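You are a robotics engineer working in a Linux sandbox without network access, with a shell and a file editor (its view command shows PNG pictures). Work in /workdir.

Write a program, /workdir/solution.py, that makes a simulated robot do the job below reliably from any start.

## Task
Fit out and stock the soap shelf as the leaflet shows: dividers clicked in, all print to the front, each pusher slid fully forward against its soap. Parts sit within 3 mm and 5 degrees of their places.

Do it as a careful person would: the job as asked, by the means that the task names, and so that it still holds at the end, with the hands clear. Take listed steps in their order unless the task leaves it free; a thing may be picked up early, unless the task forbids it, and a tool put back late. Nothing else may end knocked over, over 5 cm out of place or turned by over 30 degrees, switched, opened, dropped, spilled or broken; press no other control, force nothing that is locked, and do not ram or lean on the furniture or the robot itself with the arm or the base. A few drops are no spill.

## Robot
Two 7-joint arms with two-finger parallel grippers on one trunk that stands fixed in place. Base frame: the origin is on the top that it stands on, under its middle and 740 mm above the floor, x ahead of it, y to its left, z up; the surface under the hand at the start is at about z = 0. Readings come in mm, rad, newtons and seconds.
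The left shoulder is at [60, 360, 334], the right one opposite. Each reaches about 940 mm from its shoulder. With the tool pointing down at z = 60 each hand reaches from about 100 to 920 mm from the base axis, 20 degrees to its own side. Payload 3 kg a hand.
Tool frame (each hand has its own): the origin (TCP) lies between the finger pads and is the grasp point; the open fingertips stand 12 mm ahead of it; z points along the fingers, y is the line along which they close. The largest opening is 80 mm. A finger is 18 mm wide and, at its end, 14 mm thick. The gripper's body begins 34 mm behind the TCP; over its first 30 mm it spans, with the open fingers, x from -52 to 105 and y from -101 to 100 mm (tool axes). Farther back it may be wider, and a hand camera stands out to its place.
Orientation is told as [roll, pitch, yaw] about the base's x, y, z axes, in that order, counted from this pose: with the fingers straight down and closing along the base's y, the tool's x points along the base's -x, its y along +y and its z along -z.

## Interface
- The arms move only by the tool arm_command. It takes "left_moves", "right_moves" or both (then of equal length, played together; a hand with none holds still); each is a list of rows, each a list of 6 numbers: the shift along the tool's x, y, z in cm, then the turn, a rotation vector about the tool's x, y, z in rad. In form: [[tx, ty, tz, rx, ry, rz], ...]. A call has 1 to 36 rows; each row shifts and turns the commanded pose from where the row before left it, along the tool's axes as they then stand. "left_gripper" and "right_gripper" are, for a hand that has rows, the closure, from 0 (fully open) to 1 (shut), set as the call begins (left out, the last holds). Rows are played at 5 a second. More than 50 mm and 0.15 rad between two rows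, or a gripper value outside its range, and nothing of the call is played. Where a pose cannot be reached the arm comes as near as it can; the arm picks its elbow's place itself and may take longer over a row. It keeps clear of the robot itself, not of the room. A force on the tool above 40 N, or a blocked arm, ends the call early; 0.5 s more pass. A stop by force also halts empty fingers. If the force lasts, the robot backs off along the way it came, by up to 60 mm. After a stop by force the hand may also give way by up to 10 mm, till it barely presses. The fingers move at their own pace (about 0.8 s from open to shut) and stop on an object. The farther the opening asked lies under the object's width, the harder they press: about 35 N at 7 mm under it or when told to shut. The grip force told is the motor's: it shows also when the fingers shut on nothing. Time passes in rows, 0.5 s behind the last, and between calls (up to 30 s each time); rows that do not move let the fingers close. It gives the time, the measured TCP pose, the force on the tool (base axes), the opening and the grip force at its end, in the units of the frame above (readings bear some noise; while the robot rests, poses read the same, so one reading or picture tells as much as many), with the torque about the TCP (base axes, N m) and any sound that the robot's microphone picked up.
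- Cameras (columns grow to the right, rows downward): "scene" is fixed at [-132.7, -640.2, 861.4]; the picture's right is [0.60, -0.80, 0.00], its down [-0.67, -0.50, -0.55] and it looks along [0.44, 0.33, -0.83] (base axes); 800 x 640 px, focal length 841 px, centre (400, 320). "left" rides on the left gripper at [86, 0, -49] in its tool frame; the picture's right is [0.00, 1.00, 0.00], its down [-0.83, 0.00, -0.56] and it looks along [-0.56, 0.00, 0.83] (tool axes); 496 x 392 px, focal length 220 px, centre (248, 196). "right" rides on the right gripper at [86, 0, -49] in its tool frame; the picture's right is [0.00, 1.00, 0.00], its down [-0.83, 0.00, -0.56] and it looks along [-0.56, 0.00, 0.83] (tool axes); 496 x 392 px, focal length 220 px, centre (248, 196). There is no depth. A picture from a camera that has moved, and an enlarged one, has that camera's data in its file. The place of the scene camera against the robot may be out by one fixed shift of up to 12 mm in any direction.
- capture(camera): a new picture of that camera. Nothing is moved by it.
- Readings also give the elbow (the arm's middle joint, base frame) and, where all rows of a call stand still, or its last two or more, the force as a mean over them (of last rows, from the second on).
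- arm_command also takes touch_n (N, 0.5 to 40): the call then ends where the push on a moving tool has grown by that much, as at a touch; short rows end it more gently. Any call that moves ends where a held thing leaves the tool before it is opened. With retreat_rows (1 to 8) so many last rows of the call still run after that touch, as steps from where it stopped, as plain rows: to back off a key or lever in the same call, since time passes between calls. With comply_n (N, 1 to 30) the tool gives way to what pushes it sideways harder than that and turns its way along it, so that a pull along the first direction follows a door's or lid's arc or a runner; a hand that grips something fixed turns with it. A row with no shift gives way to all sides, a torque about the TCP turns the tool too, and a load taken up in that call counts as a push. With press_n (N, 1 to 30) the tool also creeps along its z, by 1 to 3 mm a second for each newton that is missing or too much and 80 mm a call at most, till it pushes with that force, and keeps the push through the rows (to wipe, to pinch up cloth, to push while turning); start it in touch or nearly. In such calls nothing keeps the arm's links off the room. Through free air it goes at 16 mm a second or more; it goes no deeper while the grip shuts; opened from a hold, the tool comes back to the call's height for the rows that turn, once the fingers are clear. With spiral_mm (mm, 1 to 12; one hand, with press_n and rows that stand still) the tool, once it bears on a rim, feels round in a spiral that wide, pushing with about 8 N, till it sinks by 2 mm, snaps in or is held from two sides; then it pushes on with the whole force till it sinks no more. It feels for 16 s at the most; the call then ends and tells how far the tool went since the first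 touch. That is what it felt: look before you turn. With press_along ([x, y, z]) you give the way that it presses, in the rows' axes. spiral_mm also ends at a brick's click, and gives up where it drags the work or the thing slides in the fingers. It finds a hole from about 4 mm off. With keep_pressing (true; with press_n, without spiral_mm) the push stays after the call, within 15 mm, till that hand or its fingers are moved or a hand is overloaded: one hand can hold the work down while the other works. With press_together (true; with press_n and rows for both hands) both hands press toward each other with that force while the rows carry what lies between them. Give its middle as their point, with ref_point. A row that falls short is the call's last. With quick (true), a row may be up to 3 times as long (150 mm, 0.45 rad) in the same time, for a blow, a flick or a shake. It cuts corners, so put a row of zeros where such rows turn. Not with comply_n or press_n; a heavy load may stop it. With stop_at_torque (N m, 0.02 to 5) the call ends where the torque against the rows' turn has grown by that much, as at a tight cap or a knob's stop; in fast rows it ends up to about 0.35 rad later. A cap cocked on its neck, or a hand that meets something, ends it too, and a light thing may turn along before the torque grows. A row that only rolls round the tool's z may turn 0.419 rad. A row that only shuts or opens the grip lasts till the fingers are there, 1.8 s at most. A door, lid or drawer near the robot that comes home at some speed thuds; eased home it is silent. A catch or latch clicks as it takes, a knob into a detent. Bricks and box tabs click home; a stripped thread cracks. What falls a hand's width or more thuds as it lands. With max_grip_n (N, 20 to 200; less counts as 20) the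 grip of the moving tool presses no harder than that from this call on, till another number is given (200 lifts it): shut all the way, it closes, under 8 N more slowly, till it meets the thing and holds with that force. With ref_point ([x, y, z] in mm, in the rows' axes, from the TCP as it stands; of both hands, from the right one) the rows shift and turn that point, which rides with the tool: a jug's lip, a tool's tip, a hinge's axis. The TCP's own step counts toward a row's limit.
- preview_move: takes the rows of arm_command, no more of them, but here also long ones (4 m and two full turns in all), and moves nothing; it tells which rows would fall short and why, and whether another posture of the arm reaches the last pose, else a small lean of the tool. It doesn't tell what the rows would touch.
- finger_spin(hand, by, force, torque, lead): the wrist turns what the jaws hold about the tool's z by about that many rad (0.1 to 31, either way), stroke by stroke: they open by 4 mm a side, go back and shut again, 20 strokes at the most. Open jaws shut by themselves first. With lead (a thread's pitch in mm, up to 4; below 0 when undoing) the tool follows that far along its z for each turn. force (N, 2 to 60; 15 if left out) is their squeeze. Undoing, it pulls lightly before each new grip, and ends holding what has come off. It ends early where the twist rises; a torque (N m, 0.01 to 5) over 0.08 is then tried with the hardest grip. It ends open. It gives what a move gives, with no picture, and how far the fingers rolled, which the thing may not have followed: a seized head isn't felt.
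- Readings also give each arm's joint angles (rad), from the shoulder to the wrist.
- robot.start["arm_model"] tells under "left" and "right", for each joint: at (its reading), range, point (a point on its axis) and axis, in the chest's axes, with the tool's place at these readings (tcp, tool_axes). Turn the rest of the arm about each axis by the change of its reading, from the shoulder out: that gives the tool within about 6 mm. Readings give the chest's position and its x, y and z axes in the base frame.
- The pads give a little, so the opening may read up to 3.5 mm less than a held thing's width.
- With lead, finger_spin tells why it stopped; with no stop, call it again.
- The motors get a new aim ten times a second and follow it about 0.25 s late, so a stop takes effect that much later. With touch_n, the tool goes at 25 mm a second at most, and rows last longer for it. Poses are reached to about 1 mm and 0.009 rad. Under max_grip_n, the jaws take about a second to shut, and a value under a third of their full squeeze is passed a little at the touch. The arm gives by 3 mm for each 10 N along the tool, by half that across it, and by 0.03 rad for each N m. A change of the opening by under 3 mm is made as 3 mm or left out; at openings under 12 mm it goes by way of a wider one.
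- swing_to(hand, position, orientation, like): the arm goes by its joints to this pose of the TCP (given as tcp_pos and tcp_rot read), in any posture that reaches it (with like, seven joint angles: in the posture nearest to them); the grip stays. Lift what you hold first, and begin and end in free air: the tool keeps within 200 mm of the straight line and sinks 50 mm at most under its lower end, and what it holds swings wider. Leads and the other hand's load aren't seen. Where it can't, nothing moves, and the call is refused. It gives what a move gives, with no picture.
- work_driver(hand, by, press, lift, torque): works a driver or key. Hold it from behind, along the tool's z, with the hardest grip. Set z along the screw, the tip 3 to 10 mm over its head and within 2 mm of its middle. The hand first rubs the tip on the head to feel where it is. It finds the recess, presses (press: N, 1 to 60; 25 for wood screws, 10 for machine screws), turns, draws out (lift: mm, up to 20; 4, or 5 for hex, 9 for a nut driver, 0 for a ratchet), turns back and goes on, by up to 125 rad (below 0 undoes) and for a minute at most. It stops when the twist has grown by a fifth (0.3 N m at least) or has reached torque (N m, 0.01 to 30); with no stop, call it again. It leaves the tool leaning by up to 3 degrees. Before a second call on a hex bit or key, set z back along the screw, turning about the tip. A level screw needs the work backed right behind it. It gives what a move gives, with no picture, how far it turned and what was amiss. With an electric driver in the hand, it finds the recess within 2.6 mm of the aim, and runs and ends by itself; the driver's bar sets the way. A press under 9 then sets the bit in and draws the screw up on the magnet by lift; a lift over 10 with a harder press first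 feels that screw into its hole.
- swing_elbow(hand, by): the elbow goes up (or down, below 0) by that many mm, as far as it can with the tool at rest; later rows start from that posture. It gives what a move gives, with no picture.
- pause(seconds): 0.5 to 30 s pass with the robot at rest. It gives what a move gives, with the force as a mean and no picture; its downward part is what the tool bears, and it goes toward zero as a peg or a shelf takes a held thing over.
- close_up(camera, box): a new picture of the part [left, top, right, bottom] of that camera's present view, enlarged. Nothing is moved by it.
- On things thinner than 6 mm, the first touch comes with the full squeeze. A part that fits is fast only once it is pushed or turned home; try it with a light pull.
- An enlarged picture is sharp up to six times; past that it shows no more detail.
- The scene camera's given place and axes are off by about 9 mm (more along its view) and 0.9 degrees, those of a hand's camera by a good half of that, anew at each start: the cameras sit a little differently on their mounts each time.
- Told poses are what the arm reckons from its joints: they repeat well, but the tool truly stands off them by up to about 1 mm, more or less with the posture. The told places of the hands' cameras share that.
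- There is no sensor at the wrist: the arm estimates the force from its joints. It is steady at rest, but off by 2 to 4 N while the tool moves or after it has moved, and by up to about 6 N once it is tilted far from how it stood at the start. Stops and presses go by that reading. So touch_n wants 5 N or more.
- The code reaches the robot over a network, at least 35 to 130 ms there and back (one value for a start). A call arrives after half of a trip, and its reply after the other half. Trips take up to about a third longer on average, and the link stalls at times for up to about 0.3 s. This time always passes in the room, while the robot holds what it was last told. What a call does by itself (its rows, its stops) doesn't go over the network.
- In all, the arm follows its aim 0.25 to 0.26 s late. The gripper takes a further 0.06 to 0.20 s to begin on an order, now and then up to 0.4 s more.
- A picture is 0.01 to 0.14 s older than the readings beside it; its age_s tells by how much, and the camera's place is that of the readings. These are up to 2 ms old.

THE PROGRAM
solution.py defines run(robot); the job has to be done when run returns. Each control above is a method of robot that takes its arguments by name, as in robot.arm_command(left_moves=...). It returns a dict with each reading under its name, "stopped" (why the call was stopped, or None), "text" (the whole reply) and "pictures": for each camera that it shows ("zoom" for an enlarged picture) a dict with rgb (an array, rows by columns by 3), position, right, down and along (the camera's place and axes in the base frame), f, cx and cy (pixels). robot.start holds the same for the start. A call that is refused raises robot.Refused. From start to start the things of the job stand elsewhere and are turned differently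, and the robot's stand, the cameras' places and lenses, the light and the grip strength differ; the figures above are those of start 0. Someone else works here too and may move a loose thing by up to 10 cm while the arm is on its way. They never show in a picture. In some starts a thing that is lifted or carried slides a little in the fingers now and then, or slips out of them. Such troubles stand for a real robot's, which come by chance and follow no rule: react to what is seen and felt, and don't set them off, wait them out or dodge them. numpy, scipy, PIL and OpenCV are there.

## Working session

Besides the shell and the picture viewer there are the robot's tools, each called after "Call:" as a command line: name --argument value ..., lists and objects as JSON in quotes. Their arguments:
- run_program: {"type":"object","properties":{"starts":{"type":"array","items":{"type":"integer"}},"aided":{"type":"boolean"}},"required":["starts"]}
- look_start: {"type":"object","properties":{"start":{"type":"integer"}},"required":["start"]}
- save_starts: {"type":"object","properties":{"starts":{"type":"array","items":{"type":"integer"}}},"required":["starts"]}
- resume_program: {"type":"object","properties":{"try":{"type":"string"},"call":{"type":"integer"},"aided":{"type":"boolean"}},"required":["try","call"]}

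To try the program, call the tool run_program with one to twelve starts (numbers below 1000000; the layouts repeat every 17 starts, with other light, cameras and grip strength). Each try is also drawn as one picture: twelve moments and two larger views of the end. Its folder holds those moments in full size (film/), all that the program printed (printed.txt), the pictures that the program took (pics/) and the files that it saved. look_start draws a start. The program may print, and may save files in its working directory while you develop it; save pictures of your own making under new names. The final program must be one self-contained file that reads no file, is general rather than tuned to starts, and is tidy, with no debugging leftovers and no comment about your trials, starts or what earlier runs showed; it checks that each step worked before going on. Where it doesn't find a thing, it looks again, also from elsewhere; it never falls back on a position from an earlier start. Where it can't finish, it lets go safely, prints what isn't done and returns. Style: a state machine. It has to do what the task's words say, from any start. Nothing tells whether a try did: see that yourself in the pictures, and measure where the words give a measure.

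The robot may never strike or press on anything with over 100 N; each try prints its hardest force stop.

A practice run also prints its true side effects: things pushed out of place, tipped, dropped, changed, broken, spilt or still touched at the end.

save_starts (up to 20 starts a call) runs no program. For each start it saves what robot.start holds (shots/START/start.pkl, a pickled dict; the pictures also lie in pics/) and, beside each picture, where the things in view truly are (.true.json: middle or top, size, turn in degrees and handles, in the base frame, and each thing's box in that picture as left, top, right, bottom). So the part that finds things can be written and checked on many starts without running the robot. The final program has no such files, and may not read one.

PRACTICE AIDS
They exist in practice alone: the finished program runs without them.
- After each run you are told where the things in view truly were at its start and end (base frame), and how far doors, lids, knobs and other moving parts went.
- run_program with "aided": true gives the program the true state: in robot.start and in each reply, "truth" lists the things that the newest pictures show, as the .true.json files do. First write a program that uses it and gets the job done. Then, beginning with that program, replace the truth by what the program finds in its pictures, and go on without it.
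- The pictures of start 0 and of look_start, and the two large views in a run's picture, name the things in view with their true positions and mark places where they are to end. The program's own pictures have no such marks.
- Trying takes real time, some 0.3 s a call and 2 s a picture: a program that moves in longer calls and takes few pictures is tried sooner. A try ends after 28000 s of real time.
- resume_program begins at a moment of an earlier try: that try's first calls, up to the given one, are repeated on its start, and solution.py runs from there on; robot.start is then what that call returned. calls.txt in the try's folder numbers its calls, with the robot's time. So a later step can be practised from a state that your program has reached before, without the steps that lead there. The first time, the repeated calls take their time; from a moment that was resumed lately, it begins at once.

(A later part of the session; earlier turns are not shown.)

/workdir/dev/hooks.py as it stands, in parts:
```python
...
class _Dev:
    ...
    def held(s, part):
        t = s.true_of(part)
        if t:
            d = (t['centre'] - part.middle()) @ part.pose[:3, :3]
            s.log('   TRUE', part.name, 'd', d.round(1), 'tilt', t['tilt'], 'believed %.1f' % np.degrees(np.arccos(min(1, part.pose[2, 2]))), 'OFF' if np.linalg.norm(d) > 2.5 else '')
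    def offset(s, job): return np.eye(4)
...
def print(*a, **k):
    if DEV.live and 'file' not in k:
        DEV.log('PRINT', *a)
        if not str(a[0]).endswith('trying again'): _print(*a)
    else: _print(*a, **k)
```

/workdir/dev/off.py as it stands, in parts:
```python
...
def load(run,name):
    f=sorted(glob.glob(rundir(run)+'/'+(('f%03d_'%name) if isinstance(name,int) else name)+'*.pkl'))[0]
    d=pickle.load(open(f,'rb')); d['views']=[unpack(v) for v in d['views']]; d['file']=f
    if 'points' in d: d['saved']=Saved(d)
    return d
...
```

```bash
cd /workdir; for s in 16 3 13; do echo "# $s"; grep -E "plan.*ticket|TRUE.*ticket|(held|wide|review) .*ticket|SLID|(touched|complied|seated).*|onward|TROUBLE" runs/030_start$s/log.txt | awk '/plan.*ticket/{p=1} p' | sed -E 's/ +/ /g; s/fit [0-9]+ //; s/(rose|lemon|ocean) ticket ?//g; s/believed/b/; s/stopped in row.*//; s/sup //' | awk '/plan/{printf "\n"} {printf "%s |", $0}' | cut -c1-900 | head -4; done
```

```text
# 16

 plan [ 258. -233.] cost 4.0 [('right', 'Z/Y o13 l-10 a0', 0, 121), ('right', 'Z/Y o13 l-10 a0', 0, 113)] | TRUE d [-3.3 0.2 0.1] tilt 0 b 0.1 OFF | held 0.80 n 242 d [-1.24 0.06 0.9 ] [-0.6 -3.9 3.1] | wide 0.87 n 242 d [-2.85 -0.04 1.37] [ -0.1 -40.2 4.4] | TRUE d [-2.1 -0.3 -0.9] tilt 0 b 0.2  | held 0.72 n 242 d [-0.42 -0.12 0.26] [ 2.4 -0.5 1.7] | TRUE d [-1.8 0.5 -0.8] tilt 1 b 0.4  | held 0.82 n 242 d [-0.45 -0.13 0.34] [1.7 4.8 4.1] | touched (0, 0) [1.06 0.73 7.57] 11.0 | complied [1.14 0.89 7.08] | TRUE d [-2.3 0.3 -1.3] tilt 1 b 1.0 OFF | held 0.75 n 242 d [-0.36 -0.09 0.33] [0.6 3.8 2.9] | touched (0, 1.6) [0.39 2.34 9.97] 11.0 | complied [0.51 0.13 2.57] | seated [0.31 0.38 1.17]  | review 0.69 n 171 d [-0.83 0.56 0.75] [3.2 2.9 6.2] |
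 plan [ 218. -228.] cost 3.9 [('left', 'Z/Y o13 l-10 a0', 0, 121), ('left', 'Z/Y o13 l-10 a0', 0, 113)] | TRUE d [-1.1 -0.2 -0.7] tilt 0 b 0.1  | held 0.84 n 242 d [-0.09 -0.24 0.67] [1.3 4.2 2.9] | wide 0.92 n 242 d [-1.71 -0.16 0.61] [ -0.1 -46.2 1.4] | TRUE d [ 0.3 -0.1 -1.3] tilt 0 b 0.1  | held 0.89 n 229 d [-0.02 -0.04 0.02] [ 2.9 -4.8 1.1] | wide 0.96 n 229 d [-1.11 0.06 -0.14] [ -1.4 -46.6 0.3] | TRUE d [-0.6 0.4 -1. ] tilt 0 b 0.1  | held 0.87 n 229 d [-0.05 -0. -0.18] [ 0.6 -5.5 1.7] | wide 0.98 n 229 d [-0.47 0.02 -0.09] [ 0.4 -15.2 -0.5] | touched (0, 0) [0.08 0.16 1.19] 11.0 | seated [-0.02 0.16 1.09]  | review 0.97 n 171 d [2.52 0.54 1.41] [ 6. 53.4 2.3] |
 plan [ 298. -236.] cost 7.5 [('left', 'Z/y o5 l0 a0', 0, 121), ('left', 'Z/y o5 l0 a0', 6, 113)] | TRUE d [ 0.7 -0.2 0.5] tilt 0 b 0.1  | held 0.81 n 232 d [0.06 0.29 0.25] [-2.9 12.3 -6.5] | TRUE d [ 0.6 -0.4 -0.2] tilt 1 b 0.1  | held 0.81 n 222 d [0.01 0.05 0.14] [ 0.1 3. -0.1] | TRUE d [ 0.5 -0.6 -1.1] tilt 1 b 0.1  | held 0.00 n 0 d [0. 0. 0.] [0. 0. 0.] | wide 0.00 n 0 d [0. 0. 0.] [0. 0. 0.] | touched (0, 0) [ 0.05 -0.61 9.08] 11.0 | complied [-0.84 0.03 4.98] | seated [-0.84 0.03 4.98]  | review 0.76 n 172 d [ 2.63 -0.22 -0.41] [ 17.1 -3.1 -11.1] |TROUBLE the sign is not where it was | touched sign (0, 0) [ 0.34 -0.2 14.48] 15.0 | complied [ 1.14 0.2 14.28] | touched sign (0, 1.6) [ 0.35 1.4 14.48] 15.0 | complied [ 0.95 2.29 14.18] | touched sign (0, -1.6) [ 0.53 -2.43 20.38] 15.0 | complied [ 0.62 -2.31 20.38] | touched sign (1.6, 0) [ 1.84 -0.11 14.38] 15.0 | complied [ 2.04 
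# 3

 plan [ 290. -561.] cost 6.8 [('right', 'Z/y o5 l5 a0', 0, 121), ('right', 'Z/y o5 l5 a0', 0, 113)] | TRUE d [ 0.9 -0. -0. ] tilt 0 b 0.3  | held 0.80 n 231 d [0.06 0.1 0.2 ] [-5.7 10.4 1.8] | wide 0.86 n 231 d [0.12 0.08 0.24] [-5.3 11.6 1.2] | TRUE d [-0.7 -0.5 -2.9] tilt 4 b 0.2 OFF | held 0.60 n 231 d [-1.55 -0. -0.08] [1. 1.1 7.4] | wide 0.77 n 231 d [-0.35 0.06 -2.2 ] [ 2.1 71.5 5.6] | TRUE d [-1.1 -0.5 -2.4] tilt 3 b 0.4 OFF | held 0.43 n 124 d [-2.08 0.58 -0.48] [ 1.1 0.4 -3.4] | wide 0.53 n 124 d [-7.01 0.08 -5.09] [-0.8 34. -1.4] | touched (0, 0) [ 0.19 0.84 11.34] 11.0 | complied [-0.07 0.11 3.33] | seated [-0.07 0.21 2.43]  | review 0.79 n 172 d [-0.5 0.33 -0.07] [ 0. -5.2 16.4] |
 plan [ 249. -565.] cost 7.5 [('right', 'Z/Y o13 l-10 a0', 0, 62), ('right', 'Z/Y o13 l-10 a0', 0, 113)] | TRUE d [-0.7 -0.3 -0.2] tilt 0 b 0.1  | held 0.94 n 242 d [ 0.42 -0.2 0.54] [ 4.3 -2.6 1. ] | TRUE d [-1.6 0.7 -0.4] tilt 0 b 0.3  | held 0.93 n 229 d [-0.07 -0.08 -0. ] [ 0.5 -6.4 3.5] | TRUE d [-2. 0.5 -1.1] tilt 0 b 0.1  | held 0.87 n 229 d [-0.15 -0.08 0.28] [3.6 3.1 1.1] | touched (0, 0) [ 0.43 -0.08 1.01] 11.0 | seated [ 0.53 -0.18 1.01]  | review 0.73 n 171 d [-0.57 -0.57 0.03] [ -1.2 26.3 -10.3] |
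 plan [ 330. -553.] cost 8.4 [('right', 'Z/y o5 l0 a0', 0, 121), ('right', 'Z/y o5 l0 a0', 6, 113)] | TRUE d [ 1.5 0.9 -0.2] tilt 0 b 0.1  | held 0.85 n 232 d [-0.11 0.09 0.88] [-1.9 5.3 -2.2] | TRUE d [ 2.1 -0.6 -3.1] tilt 3 b 0.1 OFF | held 0.98 n 220 d [ 0.54 -0.1 -2.89] [ 4.6 -25. -1.1] | TRUE d [ 2.6 -0.1 -3.5] tilt 3 b 0.3 OFF | held 0.00 n 0 d [0. 0. 0.] [0. 0. 0.] | wide 0.00 n 0 d [0. 0. 0.] [0. 0. 0.] | touched (0, 0) [ 0.74 0.39 13.51] 11.0 | complied [ 0.84 0.39 13.51] | TRUE d [ 2.5 -0.1 -3.7] tilt 1 b 0.3 OFF | held 0.00 n 0 d [0. 0. 0.] [0. 0. 0.] | wide 0.00 n 0 d [0. 0. 0.] [0. 0. 0.] | touched (0, 1.6) [ 0.28 2.01 12.51] 11.0 | complied [ 0.49 1.21 11.51] | TRUE d [ 1. 0.2 -3.3] tilt 2 b 0.6 OFF | held 0.00 n 0 d [0. 0. 0.] [0. 0. 0.] | wide 0.00 n 0 d [0. 0. 0.] [0. 0. 0.] | touched (0, -1.6) [ 0.02 -1.07 6.41] 11.0 | seated [ 0.02 -1.07 6.41]  | review 0.69 n 172 d [ 
# 13

 plan [ 245. -361.] cost 3.5 [('left', 'Z/y o9 l5 a0', 0, 121), ('left', 'Z/y o9 l5 a0', 3, 113)] | TRUE d [ 1.4 -0.1 -0.2] tilt 0 b 0.1  | held 0.85 n 242 d [-0.01 0.1 0.96] [ 1.2 -0.8 6.4] | TRUE d [ 1.2 0.1 -0.7] tilt 0 b 0.0  | held 0.93 n 233 d [ 0.1 0.02 -0.25] [1.5 9.9 3.1] | TRUE d [ 2.2 0.2 -0.3] tilt 0 b 0.0  | held 0.00 n 0 d [0. 0. 0.] [0. 0. 0.] | wide 0.00 n 0 d [0. 0. 0.] [0. 0. 0.] | touched (0, 0) [-0.21 -0.06 9.9 ] 11.0 | complied [-1.33 0.14 3.51] | seated [-1.33 0.14 3.51]  | review 0.62 n 171 d [ 0.62 0.41 -0.81] [-0. 2.3 6.3] |
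 plan [ 284. -354.] cost 4.8 [('left', 'Z/y o9 l10 a0', 0, 121), ('left', 'Z/y o9 l10 a0', 0, 113)] | TRUE d [1.8 0.2 0.2] tilt 0 b 0.0  | held 0.76 n 242 d [-0.11 0.06 0.72] [ 1.2 -2.8 -0.8] | wide 0.87 n 242 d [-0.13 -0.02 0.7 ] [ 3.3 -3. -3.2] | TRUE d [ 1.3 -0.1 -0.8] tilt 18 b 18.2  | held 0.75 n 233 d [ 0.35 0.03 -0.33] [-1.6 10.9 1.3] | onward [('right', 'z/Y o13 l0 a0', 0, 0), ('left', 'Z/Y o13 l-10 a0', 0, 113)] | TRUE d [ 0.3 -0.6 1.1] tilt 63 b 62.0  | held 0.78 n 242 d [-0.32 -0.13 0.07] [ 6.1 -1.1 -4.9] | onward [('left', 'Z/Y o13 l-10 a0', 0, 113)] |TROUBLE the is not seen in the hand | review 0.89 n 302 d [ 0.71 1.1 -0.62] [-10.5 42.1 9.3] | TRUE d [0.9 0.3 1. ] tilt 178 b 178.1  | held 0.81 n 229 d [-0.18 -0.18 -0.11] [-2.5 6.5 3. ] | onward [('left', 'Z/Y o13 l-17 a0', 0, 113)] |TROUBLE the is not seen in the hand | review 0.89 n 339 d [ 1.01 -0.56 0.3 ] [-23.5 41.9 13.6
 plan [ 323. -349.] cost 4.8 [('left', 'Z/y o5 l0 a0', 0, 121), ('left', 'Z/y o5 l0 a0', 6, 113)] | TRUE d [ 2. -0.2 -1.1] tilt 0 b 0.4  | held 0.75 n 233 d [-0.04 -0.05 0.15] [11.2 10.1 7.7] | TRUE d [ 0.8 -0.2 -0.7] tilt 0 b 0.1  | held 0.88 n 233 d [ 0.12 -0.07 0.14] [1.2 1.5 1.1] | TRUE d [ 1.5 0.3 -1. ] tilt 0 b 0.2  | held 0.00 n 0 d [0. 0. 0.] [0. 0. 0.] | wide 0.00 n 0 d [0. 0. 0.] [0. 0. 0.] | touched (0, 0) [-0.03 0.15 9.38] 11.0 | complied [-0.08 -0.34 2.38] | seated [-0.08 -0.34 2.38]  | review 0.66 n 171 d [ 0.89 -0.43 -0.02] [ 2.5 -17.7 1.1] | touched sign (0, 0) [-0.02 0.33 14.81] 15.0 | complied [-0.02 0.43 14.81] | touched sign (0, 1.6) [0.26 3.11 0.82] 15.0 | seated [0.26 3.11 0.82]  | review 0.88 n 439 d [ 1.47 -0.24 0.57] [ 1.7 46.7 1.2] | review 0.81 n 439 d [0.95 0.64 1.6 ] [ 4.3 39.4 1.4] | review 0.81 n 395 d [0.78 0.06 1.19] [-10.7 41.4 1.1] |
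```

```bash
cd /workdir; python3 - <<'EOF'
import pickle,glob
for f in sorted(glob.glob('runs/030*/end_truth.pkl')):
    T=pickle.load(open(f,'rb')); print(f[5:16],[(t['name'][:1]+t['name'][-6:],t['tilt']) for t in T if any(k in t['name'] for k in ('ticket','stop','sign')) and 'tilt' in t and 'hold' not in t['name'] and 'stand' not in t['name']])
print([t for t in T if 'ticket' in t['name']][0]); print(set(t['name'] for t in T))
EOF
grep -A400 "plan sign" runs/030_start16/log.txt | grep -vE "refused|swing" | cut -c1-210 | head -36;  grep -A60 "== inspect" runs/030_start16/log.txt | grep -E "fit.*(ticket|stop|shelf|sign)"
```

```text
030_start13 [('ft stop', 0), ('rticket', 3), ('ft stop', 0), ('lticket', 2), ('ft stop', 0), ('oticket', 4), ('or sign', 0)]
030_start16 [('ft stop', 0), ('rticket', 8), ('ft stop', 0), ('lticket', 7), ('ft stop', 2), ('oticket', 8), ('or sign', 1)]
030_start3/ [('ft stop', 5), ('rticket', 0), ('ft stop', 0), ('lticket', 4), ('ft stop', 3), ('oticket', 0), ('or sign', 0)]
030_start4/ [('ft stop', 0), ('rticket', 0), ('ft stop', 0), ('lticket', 0), ('oticket', 90), ('or sign', 1)]
030_start6/ [('ft stop', 0), ('rticket', 8), ('ft stop', 0), ('lticket', 0), ('ft stop', 0), ('oticket', 21), ('or sign', 1)]
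030_start9/ [('ft stop', 0), ('rticket', 90), ('ft stop', 4), ('lticket', 0), ('ft stop', 3), ('oticket', 0), ('or sign', 1)]
{'name': 'rose soap ticket', 'centre': [391.0, -361.0, 1.0], 'size': [52.0, 3.0, 33.0], 'yaw': -97.0, 'tilt': 90, 'foot_top_z': [0.0, 3.0]}
{'rose soap box', 'front stop', 'ocean soap ticket', 'lemon soap ticket', 'rose soap ticket', 'divider', 'lemon soap box', 'offer sign', 'ocean soap box'}
  plan sign [451. 475.] sign cost 0.1 [('left', 'Z/X o21 l0 a0', 0, 121), ('left', 'Z/X o21 l0 a0', 0, 113)]
== approach  call 735 t=1037 real=550
   fit 162 stand sup 0.49 n 237 d [-1.46  0.   -0.02] [-0.  -0.   3.3]
TROUBLE the sign is not where it was
PRINT the sign is not where it was; trying again
== recover  call 740 t=1044 real=552
   fit 163 stand sup 0.82 n 2088 d [-0.89 -0.94  1.04] [0.  0.  2.9]
   fit 164 review sign sup 0.85 n 2088 d [-0.85  0.11  1.46] [ 2.3 22.4  0.3]
== next_step  call 752 t=1058 real=557
== choose  call 752 t=1058 real=557
  plan sign [450. 474.] sign cost 0.1 [('left', 'Z/X o21 l0 a0', 0, 121), ('left', 'Z/X o21 l0 a0', 0, 113)]
== approach  call 752 t=1058 real=557
   fit 165 stand sup 0.86 n 239 d [-0.71  4.23 -0.03] [-0.   0.  -2.9]
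== grasp  call 760 t=1069 real=560
    glide l [449.5 478.  185. ] err [-0.3 -0.5 -0.1] [0. 0. 2.] F [ 0. -0.  0.] w 17.5  
   fit 166 resting sign sup 0.91 n 452 d [0.77 0.03 0.26] [ 1.9 -6.   4.2]
    glide l [450.3 478.  176.3] err [0.2 0.3 0. ] [-0.  0. -2.] F [ 0. -1.  0.] w 17.5  
    glide l [450.3 478.  150.3] err [ 0.3 -0.2  0.4] [-0.  0. -2.] F [ 0. -1. -1.] w 17.5 {'touch_n': 7} 
   closed 3.1 [-0.4 -0.6 -0.6] [-0.18  0.2  -0.34  0.   -0.   -0.01]
    glide l [450.6 477.8 180.6] err [0.3 0.  0.2] [-0. -4.  1.] F [ 0. -0. -2.] w 3.1  
    glide l [450.7 477.8 271.6] err [-0.2 -0.4 -0.1] [-0. -4.  1.] F [ 0. -0. -1.] w 3.1  
== hold  call 767 t=1080 real=565
   TRUE sign d [-0.4 -4.6 -0.7] tilt 0 believed 0.0 OFF
   fit 167 held sign sup 0.88 n 429 d [-0.43  0.01  2.12] [ 2.1 16.6  0.2]
   fit 168 wide sign sup 0.99 n 429 d [-0.57 -4.95  6.22] [17.5 14.3  3. ]
== carry  call 768 t=1080 real=565
== insert  call 771 t=1083 real=567
   fit 169 shelf sup 0.82 n 162 d [-0.48 -0.68 -0.95] [-0.3 -0.8 -0. ]
   TRUE sign d [ 0.5 -4.2  0.2] tilt 0 believed 0.2 OFF
   fit 170 held sign sup 0.94 n 430 d [-0.53 -0.    1.41] [ 0.3 19.   6.8]
    glide l [431.6 150.6 182.5] err [ 0.5 -0.6  0.6] [0. 1. 4.] F [ 0. -2.  1.] w 3.1  
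   fit 171 shelf sup 0.80 n 248 d [ 0.23  0.79 -0.09] [ 0.   0.4 -1. ]
   TRUE sign d [-0.1 -4.2 -0.3] tilt 0 believed 0.0 OFF
   fit 172 held sign sup 0.94 n 429 d [-0.53 -0.01  1.18] [ 0.5 17.6  5.9]
   fit 173 wide sign sup 1.00 n 429 d [-0.58 -0.    5.53] [22.5 17.4  4.8]
    glide l [432.  151.3 178.2] err [ 0.7  0.2 -0. ] [-0. -0.  5.] F [ 1. -2.  2.] w 3.1  
   fit 184 shelf sup 0.85 n 1804 d [ 0.71 -0.31 -0.9 ] [ 0.  -0.  -1.4]
   fit 191 review sign sup 0.86 n 1945 d [ 1.52 -0.09  2.33] [-1.9 19.2  3. ]
   fit 192 review front stop sup 0.88 n 328 d [ 1.34  0.6  -0.61] [ -4.6 -18.8  22.8]
   fit 193 review front stop sup 0.75 n 328 d [ 3.15 -0.28  0.06] [ 17.2  -6.5 -34.1]
   fit 194 review front stop sup 0.79 n 354 d [-0.02 -0.65 -0.43] [  1.8 -31.7  39.8]
   fit 195 review ocean ticket sup 0.78 n 444 d [ 2.85 -0.17 -0.49] [  7.4  22.4 -22.3]
   fit 196 review rose ticket sup 0.85 n 447 d [ 3.88  0.75 -0.97] [-1.4 -6.7 -9.7]
   fit 197 review lemon ticket sup 0.84 n 413 d [ 2.9   0.3  -0.41] [1.6 5.1 0. ]
```

```bash
cd /workdir; ls; wc -l src/*.py; ls runs | tail -12
```

```text
build.py
c1.py
c2.py
c3.py
c4.py
dev
e1.py
e2.py
e3.py
k1.py
k2.py
kin.py
lib0.py
m1.py
m2.py
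met.py
mont.py
pics
runs
shots
solution.py
src
start0
v
    18 src/00_head.py
   128 src/10_geometry.py
   119 src/20_chain.py
   232 src/30_shapes.py
   399 src/40_vision.py
   126 src/45_fallen.py
   281 src/50_arms.py
   268 src/60_scene.py
   255 src/65_plans.py
    95 src/68_crew.py
   451 src/70_job.py
     5 src/90_run.py
  2377 total
025_start13
025_start15
026_start4
027_start4
028_start4
029_start4
030_start13
030_start16
030_start3
030_start4
030_start6
030_start9
```

```bash
cd /workdir; cat src/70_job.py
```

```text
# ----------------------------------------------------------------------------------- the job

WHOLE_TABLE = (0, 720, -720, 720, 3.0)
SEARCH = ((0, 0), (0, 1.6), (0, -1.6), (1.6, 0), (-1.6, 0), (0, 3.4), (0, -3.4), (3.4, 0), (-3.4, 0))
MOST_TROUBLES = 30


class Stuck(Exception):
    """The job cannot be finished."""


class Job(Crew):
    """The state machine. Each state is a method that returns the next state."""

    def __init__(self, robot):
        super().__init__(robot)
        self.refused, self.steps = robot.Refused, leaflet_steps()
        self.outlooks, self.views, self.calibrated = list(OUTLOOKS), [], []
        self.wanted, self.barred = [], collections.defaultdict(set)
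        self.part = self.place = self.leg = self.busy = None
        self.troubles = self.setbacks = self.inspections = 0

    def run(self, state):
        while state:
            DEV.state(self, state)  # dev
            try:
                state = state()
            except (Trouble, self.refused) as why:
                DEV.log('TROUBLE', why)  # dev
                self.troubles, self.setbacks = self.troubles + 1, self.setbacks + 1
                print(f'{why}; trying again')
                state = self.recover if self.troubles < MOST_TROUBLES else self.give_up
            except Stuck as why:
                DEV.log('STUCK', why)  # dev
                print(why)
                state = self.give_up

    # ---- finding the things

    def survey(self):
        """Look over the table, each time from new points."""
        if not self.outlooks:
            raise Stuck('not all the things of the job are to be seen')
        if not self.views:
            for arm in self.arms:
                arm.glide(raised(arm.pose, 400 - arm.pose[2, 3]))
        self.views += self.look_over(self.outlooks.pop(0))
        if not all(thing.stands() or self.scene.find(thing, self.views, Ground(*WHOLE_TABLE))
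                   for thing in (self.scene.shelf, self.scene.leaflet)):
            return self.survey
        self.unseen = [unseen(0, 740, -700, 700, 165)]
        return self.calibrate

    def calibrate(self):
        """Learn how each camera sits on its hand, from views of the shelf all round."""
        shelf = self.scene.shelf
        middle = apply(shelf.pose, (-15, 0, RAIL_Z))
        for arm in (arm for arm in self.arms if arm not in self.calibrated):
            views = []
            for yaw, lean, distance in ((0, 0, 250), (1.5, 0, 250), (2.8, 0, 250), (0, 25, 380),
                                        (-1.5, 0, 250), (-2.8, 0, 250)):
                if self.visit(arm, [viewpoint(middle, distance + more, yaw * less, lean)
                                    for less in (1, 0.85) for more in (0, 50)]):
                    views.append(arm.look(shelf.corners(18)))
            self.park(arm)
            if not self.scene.calibrate(arm.camera, views):
                shelf.seat, self.views = None, []
                return self.survey
            self.calibrated.append(arm)
        return self.take_stock

    def take_stock(self):
        scene, ground = self.scene, Ground(*WHOLE_TABLE)
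        scene.find(scene.leaflet, self.views, ground)
        if not all([thing.stands() or scene.find(thing, self.views, ground)
                    for thing in (scene.stand, scene.rack, scene.holder, *scene.boxes)]):
            return self.survey
        scene.name_tickets(self.views)
        DEV.scene(self)  # dev
        self.unseen, self.outlooks, self.views = [], None, []
        return self.next_step

    def search(self):
        """Find a part that has fallen or been moved, and see what else has changed there."""
        scene, part = self.scene, self.scene.lost()[0]
        for point, reach in self.likely_spots(part):
            x, y = point[:2]
            self.unseen = [unseen(x - 150, x + 150, y - 150, y + 150, 150)]
            views = self.look_round(point * (1, 1, 0), 330)
            if scene.hunt(part, views, point, reach):
                middle, corners = part.middle(), part.corners(25)
                scene.review(views, point, reach, part)
                scene.lose(part, part.last_seen[-1])
                if scene.hunt(part, self.look_round(middle, 270, corners), middle, 40):
                    self.unseen, self.barred[part] = [], set()
                    self.note_if_placed(part)
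                    return self.next_step
        raise Stuck(f'the {part.name} is not to be found')

    def likely_spots(self, part):
        yield apply(part.last_seen[0], part.shape.middle), 230
        for outlooks in OUTLOOKS[:2]:
            hunt = Hunt(self.look_over(outlooks), part, self.scene.things())
            for seed in hunt.seeds(np.array([200.0, 0, 0]), 700, 3):
                yield seed, 120

    def note_if_placed(self, part):
        """A part that has come to stand in an empty place of its own may stay there."""
        for place in itertools.chain(*self.steps):
            distance, angle = apart(self.scene.shelf.pose @ place.seat, part.pose)
            if (place.takes(part) and not place.filled() and part.shape is not DIVIDER
                    and len(part.flips) == 1 and distance < 2.5 and angle < 0.07):
                place.fill(part, self.scene.shelf)

    # ---- choosing what to do

    def next_step(self):
        if self.scene.lost():
            return self.search
        for step in self.steps:
            self.wanted = [place for place in step if not place.filled()]
            if self.wanted:
                return self.push if self.wanted[0].shape is PUSHER else self.choose
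        return self.inspect

    def planner(self, part, place):
        return Planner(self.arms, self.busy, self.obstacles(part), part,
                       self.scene.shelf.pose @ place.seat, place.rim, self.barred[part])

    def choose(self):
        """Settle on a part, its place, the arm and the grip. What has fallen comes first."""
        free = [part for part in self.scene.parts if part.host is not self.scene.shelf]
        firsts = {place.flavour: place for place in reversed(self.wanted)}.values()
        fallen = [part for part in free if part.last_seen]
        for parts, places in ((fallen, self.wanted), (free, firsts), (free, self.wanted)):
            planners = [(self.planner(part, place), place)
                        for place, part in itertools.product(places, parts) if place.takes(part)]
            best = np.inf, None, None, None
            for way, good_enough in ((Planner.direct, 0), (Planner.relayed, HAND_OVER_COST + 5)):
                for planner, place in planners:
                    if best[0] > good_enough + 3.5:
                        best = min(best, (*way(planner), planner.part, place), key=lambda plan: plan[0])
            if best[1]:
                _, (self.leg, *_), self.part, self.place = best
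                DEV.log('  plan', self.part.name, self.part.pose[:2, 3].round(), self.place.name, 'cost %.1f' % best[0], [(l.arm.side, l.grip.label, l.short, round(l.lift)) for l in best[1]])  # dev
                return self.approach
        if any(self.barred.values()):
            self.barred.clear()
            raise Trouble(f'no grip has served for the {self.wanted[0].name}')
        raise Stuck(f'no grip serves for the {self.wanted[0].name}')

    # ---- taking a part

    def approach(self):
        """Go above the part and see whether it is still where it was."""
        scene, part, (_, arm, grip, opening, _, lift) = self.scene, self.part, self.leg
        self.busy, planned = arm, part.pose
        self.park(arm.other, planned)
        arm.jaws(opening)
        if not self.go(arm, path_from(planned @ grip.tool, lift)):
            self.barred[part].add(('take', arm, grip.kind))
            return self.choose
        if part.host:
            views = [arm.look(part.host.corners(10))]
            seen = scene.sight(part.host, views, (10, 10, 1, 0, 0, 0.06)) is not None
        else:
            seen = scene.sight_part(part, [arm.look(part.corners(16))], 10, 0.2)
        if not seen:
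            raise Trouble(f'the {part.name} is not where it was')
        distance, angle = apart(planned, part.pose)
        return self.choose if distance > 12 or angle > 0.2 else self.grasp

    def grasp(self):
        scene, part, (_, arm, grip, opening, _, lift) = self.scene, self.part, self.leg
        self.barred[part].add(('take', arm, grip.kind))
        arm.move(above(part.pose @ grip.tool, grip.overlap + 14))
        pose = scene.pose_of(part, [arm.look(part.corners(1))], 3, 0.04)
        if pose is None:
            raise Trouble(f'the {part.name} is not where it was')
        take = pose @ grip.tool
        arm.move(above(take, grip.overlap + 5))
        if grip.pinch:
            arm.glide(above(take, -3), 2, touch_n=7)
        elif arm.glide(take, 5, touch_n=7):
            raise Trouble(f'the fingers met something beside the {part.name}')
        if not self.close_on(arm, grip, pose):
            arm.jaws(opening)
            scene.lose(part)
            raise Trouble(f'the fingers did not close on the {part.name}')
        self.barred[part].clear()
        part.last_seen, start = [pose], arm.pose
        arm.move(above(start, 30), 8)
        arm.move(above(start, lift), 20)
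        return self.hold

    def close_on(self, arm, grip, pose):
        """Shut the fingers on the part, and tell whether they have it."""
        arm.jaws(0, grip.force)
        DEV.log('   closed', arm.width, arm.force, step_of(inverse(grip.tool) @ inverse(pose) @ arm.pose))  # dev
        if abs(arm.width - grip.width) > 2.5:
            return False
        self.part.seat, self.part.host = grip.squared(inverse(arm.pose) @ pose), arm
        arm.load, arm.grip, self.busy = self.part, grip, arm
        return True

    # ---- with the part in a hand

    def hold(self):
        """See how the part sits in the hand, and find the way on from there."""
        arm, part = self.busy, self.part
        self.scene.sight_load(part, [arm.look(part.corners(8))], first=True)
        if len(part.flips) > 1:
            return self.show
        distance, angle = apart(arm.grip.tool, inverse(part.seat))
        grip = arm.grip if distance < 3 and angle < 0.06 else arm.grip.at(part.seat)
        planner = self.planner(part, self.place)
        self.leg = planner.leg('give', arm, grip)
        if self.leg:
            return self.carry
        for passes in PASSES:
            legs = planner.onward(arm, grip, passes)[1]
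            if legs:
                self.leg = legs[0]
                self.barred[part].add(('pass', grip.kind, self.leg.grip.kind))
                DEV.log('  onward', [(l.arm.side, l.grip.label, l.short, round(l.lift)) for l in legs])  # dev
                return self.hand_over
        self.set_down(arm)
        raise Trouble(f'the {part.name} cannot be put in as it is held')

    def show(self):
        """Let the other camera see on which side the print is."""
        arm, part = self.busy, self.part
        doubts = len(part.flips)
        face = PRINTS[part.shape][0]
        if self.meet(arm, [face @ viewpoint(np.zeros(3), 170, yaw, 0) for yaw in np.arange(8) * np.pi / 4]):
            views = [arm.other.look(part.corners(10))]
            self.scene.sight_load(part, views, first=True)
            self.park(arm.other, arm.pose)
        if len(part.flips) == doubts:
            part.flips = part.flips[:1]
        return self.hold

    def hand_over(self):
        """Pass the part to the other hand, which takes it as it has to be put in."""
        giver, part, (_, taker, grip, *_) = self.busy, self.part, self.leg
        taker.jaws(grip.wide)
        if not self.meet(giver, [grip.tool]):
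            return self.hold
        pose = part.pose
        for back, shift in ((60, 8), (grip.overlap + 8, 3)):
            pose = self.scene.pose_in_air(part, pose, [taker.look(part.corners(8))], shift)
            taker.move(behind(pose @ grip.tool, back), 15)
        if taker.glide(pose @ grip.tool, 5, touch_n=7):
            raise Trouble(f'the {taker.side} hand met something beside the {part.name}')
        if not self.close_on(taker, grip, pose):
            taker.jaws(grip.wide)
            raise Trouble(f'the {taker.side} hand did not close on the {part.name}')
        giver.load = None
        giver.jaws(giver.grip.loose)
        giver.glide(behind(giver.pose, 90), 15)
        self.park(giver, taker.pose)
        return self.hold

    def set_down(self, arm):
        """Lower the load onto a free spot of the table, and let go of it."""
        part, ground = arm.load, Ground(180, 560, -560, 560, 40.0)
        spots = ground.xy[ground.clear_of(blocks_of(self.obstacles()), part.shape.high.max() / 2 + 70, 5)]
        for x, y in sorted(spots, key=lambda spot: np.linalg.norm(spot - arm.pose[:2, 3]))[:12]:
            tool = frame(x, y, 0, yaw_of(arm.pose @ FINGERS_DOWN)) @ FINGERS_DOWN
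            tool = raised(tool, -min(part.shape.foot(tool @ part.seat), -12))
            self.park(arm.other, tool)
            if self.go(arm, path_from(tool, SAFE_Z)):
                arm.move(raised(tool, 15))
                break
        arm.glide(raised(arm.pose, -5 - part.shape.foot(part.pose)), 5, touch_n=7)
        self.scene.lose(part)
        arm.load = None
        arm.jaws(arm.grip.wide)

    # ---- putting it into the shelf

    def carry(self):
        arm, part = self.busy, self.part
        goal = self.scene.shelf.pose @ self.place.seat
        self.park(arm.other, goal)
        if self.go(arm, path_from(goal @ inverse(part.seat), self.leg.lift)):
            return self.insert
        self.barred[part].add(('give', arm, self.leg.grip.kind))
        return self.hold

    def shelf_seen(self, views, spread):
        """The shelf's pose as these pictures have it; after a setback, else as the look round had it."""
        pose = self.scene.sight(self.scene.shelf, views, spread)
        if pose is None and not self.setbacks:
            raise Trouble('the shelf is not where it was')
        return self.scene.shelf.pose if pose is None else pose

    def insert(self):
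        """Line the part up over its place and feel it in, trying a little to each side if need be."""
        arm, part, place, short = self.busy, self.part, self.place, self.leg.short
        depth = place.rim - place.seat[2, 3]
        goal = self.shelf_seen([arm.look(self.scene.shelf.corners(0))],
                               (8, 8, 2, 0.005, 0.005, 0.03)) @ place.seat
        self.scene.sight_load(part, [arm.look(part.corners(8))])
        arm.move(goal @ frame(z=depth + 10) @ inverse(part.seat), 15)
        views = [arm.look(), arm.look(part.corners(8))]
        goal = self.shelf_seen(views, (2, 2, 2, 0.005, 0.005, 0.01)) @ place.seat
        self.scene.sight_load(part, views[1:])

        def height():
            return (inverse(goal) @ part.pose)[2, 3]

        def sink(by, pace, **options):
            return arm.glide(raised(arm.pose, -by), pace, **options)

        enough, arm.snapped = max(short + 1, depth - 5), False
        for dx, dy in SEARCH:
            for over in (5, 3, 1.5):
                arm.glide(goal @ frame(dx, dy, depth + over) @ inverse(part.seat), 3)
            sink(height() - (short or -3), 4 if part.shape is BOX else 2, touch_n=7)
            DEV.log('   touched', part.name, (dx, dy), (inverse(goal) @ part.pose)[:3, 3], depth)  # dev
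            if height() > enough and part.shape is not BOX:
                sink(7, 1, touch_n=20 if part.shape is DIVIDER else 13, comply_n=1)
                DEV.log('   complied', (inverse(goal) @ part.pose)[:3, 3])  # dev
            if height() < enough:
                break
            arm.glide(raised(arm.pose, 8), 4)
            self.scene.sight_load(part, [arm.look(part.corners(8))])
        else:
            if self.setbacks:
                self.barred[part].add(('give', arm, self.leg.grip.kind))
            raise Trouble(f'the {part.name} did not go in')
        if part.shape is DIVIDER:
            for force in (27, 36):
                if not arm.snapped:
                    sink(height() + force / 2, 1.5, touch_n=force)
            if not arm.snapped and height() > 1.5:
                raise Trouble('the divider did not click in')
        elif height() > short + 1:
            sink(height() - (short or -3), 2, touch_n=10)
        DEV.log('   seated', (inverse(goal) @ part.pose)[:3, 3], DEV.text[:40])  # dev
        return self.release

    def release(self):
        arm, part, scene = self.busy, self.part, self.scene
        arm.load, part.last_seen = None, []
        self.place.fill(part, scene.shelf)
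        arm.jaws(self.leg.opening)
        start = arm.pose
        arm.move(above(start, 30), 10)
        arm.glide(above(start, self.leg.lift - 10))
        if part.shape is not DIVIDER and scene.gone(part, [arm.look(part.corners(5))]):
            scene.lose(part)
            raise Trouble(f'the {part.name} does not stand in its place')
        self.setbacks = 0
        return self.next_step

    # ---- the pushers

    def push(self):
        """Slide a pusher forward with the shut fingers until its soap stands at the front."""
        scene, place = self.scene, self.wanted[0]
        pusher = next(pusher for pusher in scene.pushers if place.takes(pusher))
        ways = []
        for arm, yaw in itertools.product(self.arms, (0, np.pi)):
            behind_it = frame(PUSHER.high[0] + 9, 0, 77 - RUNNER_Z, yaw) @ FINGERS_DOWN
            start, end = pusher.pose @ frame(5) @ behind_it, scene.shelf.pose @ place.seat @ behind_it
            path = [between(end, start, share) for share in (0, 0.33, 0.66)] + path_from(start, 65)
            space = Space(arm, self.obstacles(), arm.balls(0), arm.other.rest_for(end))
            cost = space.postures(path)[1].min(initial=np.inf) + 0.4 * (arm is not self.busy)
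            ways.append((cost, arm, behind_it, path))
        for _, arm, behind_it, path in sorted(ways, key=lambda way: way[0]):
            self.busy = arm
            self.park(arm.other, path[0])
            arm.jaws(0)
            if self.go(arm, path):
                break
        else:
            raise Trouble(f'there is no way to the {pusher.name}')
        shelf = self.shelf_seen([arm.look()], (8, 8, 2, 0.005, 0.005, 0.03))
        start = shelf @ pusher.seat @ frame(5) @ behind_it
        arm.move(raised(start, 20))
        if arm.glide(start, 5, touch_n=7):
            raise Trouble(f'the fingers met something behind the {pusher.name}')
        end = shelf @ place.seat @ frame(-3) @ behind_it
        for _ in range(6):
            stopped = arm.glide(end, 4, touch_n=6)
            DEV.log('   pushed', (inverse(shelf @ place.seat @ behind_it) @ arm.pose)[:3, 3], arm.force)  # dev
            if not stopped or apart(arm.pose, end)[0] < 6:
                break
        reached = arm.pose
        arm.glide(shelf @ frame(4) @ inverse(shelf) @ arm.pose)
        arm.glide(raised(arm.pose, 70))
        for box in scene.contents(scene.shelf):
            if box.shape is BOX and box.flavour == place.flavour:
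                box.seat[0, 3] = LANE_FRONT + (16 if box.seat[0, 3] < -30 else 48)
        place.fill(pusher, scene.shelf)
        shelf = self.shelf_seen([arm.look()], (8, 8, 2, 0.005, 0.005, 0.03))
        left = (inverse(shelf @ place.seat) @ reached @ inverse(behind_it))[0, 3]
        DEV.log('   pusher left', left)  # dev
        if left > 2:
            pusher.seat = frame(left) @ place.seat
            raise Trouble(f'the {pusher.name} is not fully forward')
        return self.next_step

    # ---- the end, and troubles

    def inspect(self):
        """Look at the finished shelf from all sides."""
        self.inspections += 1
        middle = self.scene.shelf.middle()
        self.scene.review(self.look_round(middle, 380, self.scene.shelf.corners(50)), middle, 150)
        if self.scene.lost() and self.inspections < 3:
            return self.next_step
        return self.finish

    def recover(self):
        """Get clear, see how things stand where the trouble was, and go on from there."""
        for arm in self.arms:
            if arm.load and arm.width < 0.4 * arm.grip.width:
                self.scene.lose(arm.load, *arm.load.last_seen)
                arm.load = None
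        self.back_off()
        if self.outlooks is not None:
            return self.survey
        if not self.scene.lost():
            point = self.busy.pose[:3, 3] * (1, 1, 0)
            self.scene.review(self.look_round(point, 330), point, 230)
        return self.hold if self.busy.load else self.next_step

    def give_up(self):
        """Let go safely of what is held."""
        try:
            for arm in self.arms:
                if arm.load:
                    self.set_down(arm)
            self.back_off()
        except (Trouble, self.refused) as why:
            print(why)
        return self.finish

    def finish(self):
        try:
            for arm in self.arms:
                self.park(arm)
        except (Trouble, self.refused) as why:
            print(why)
        missing = [place.name for place in itertools.chain(*self.steps) if not place.filled()]
        print('Not done: ' + ', '.join(missing) if missing else 'The shelf is fitted out and stocked.')
```

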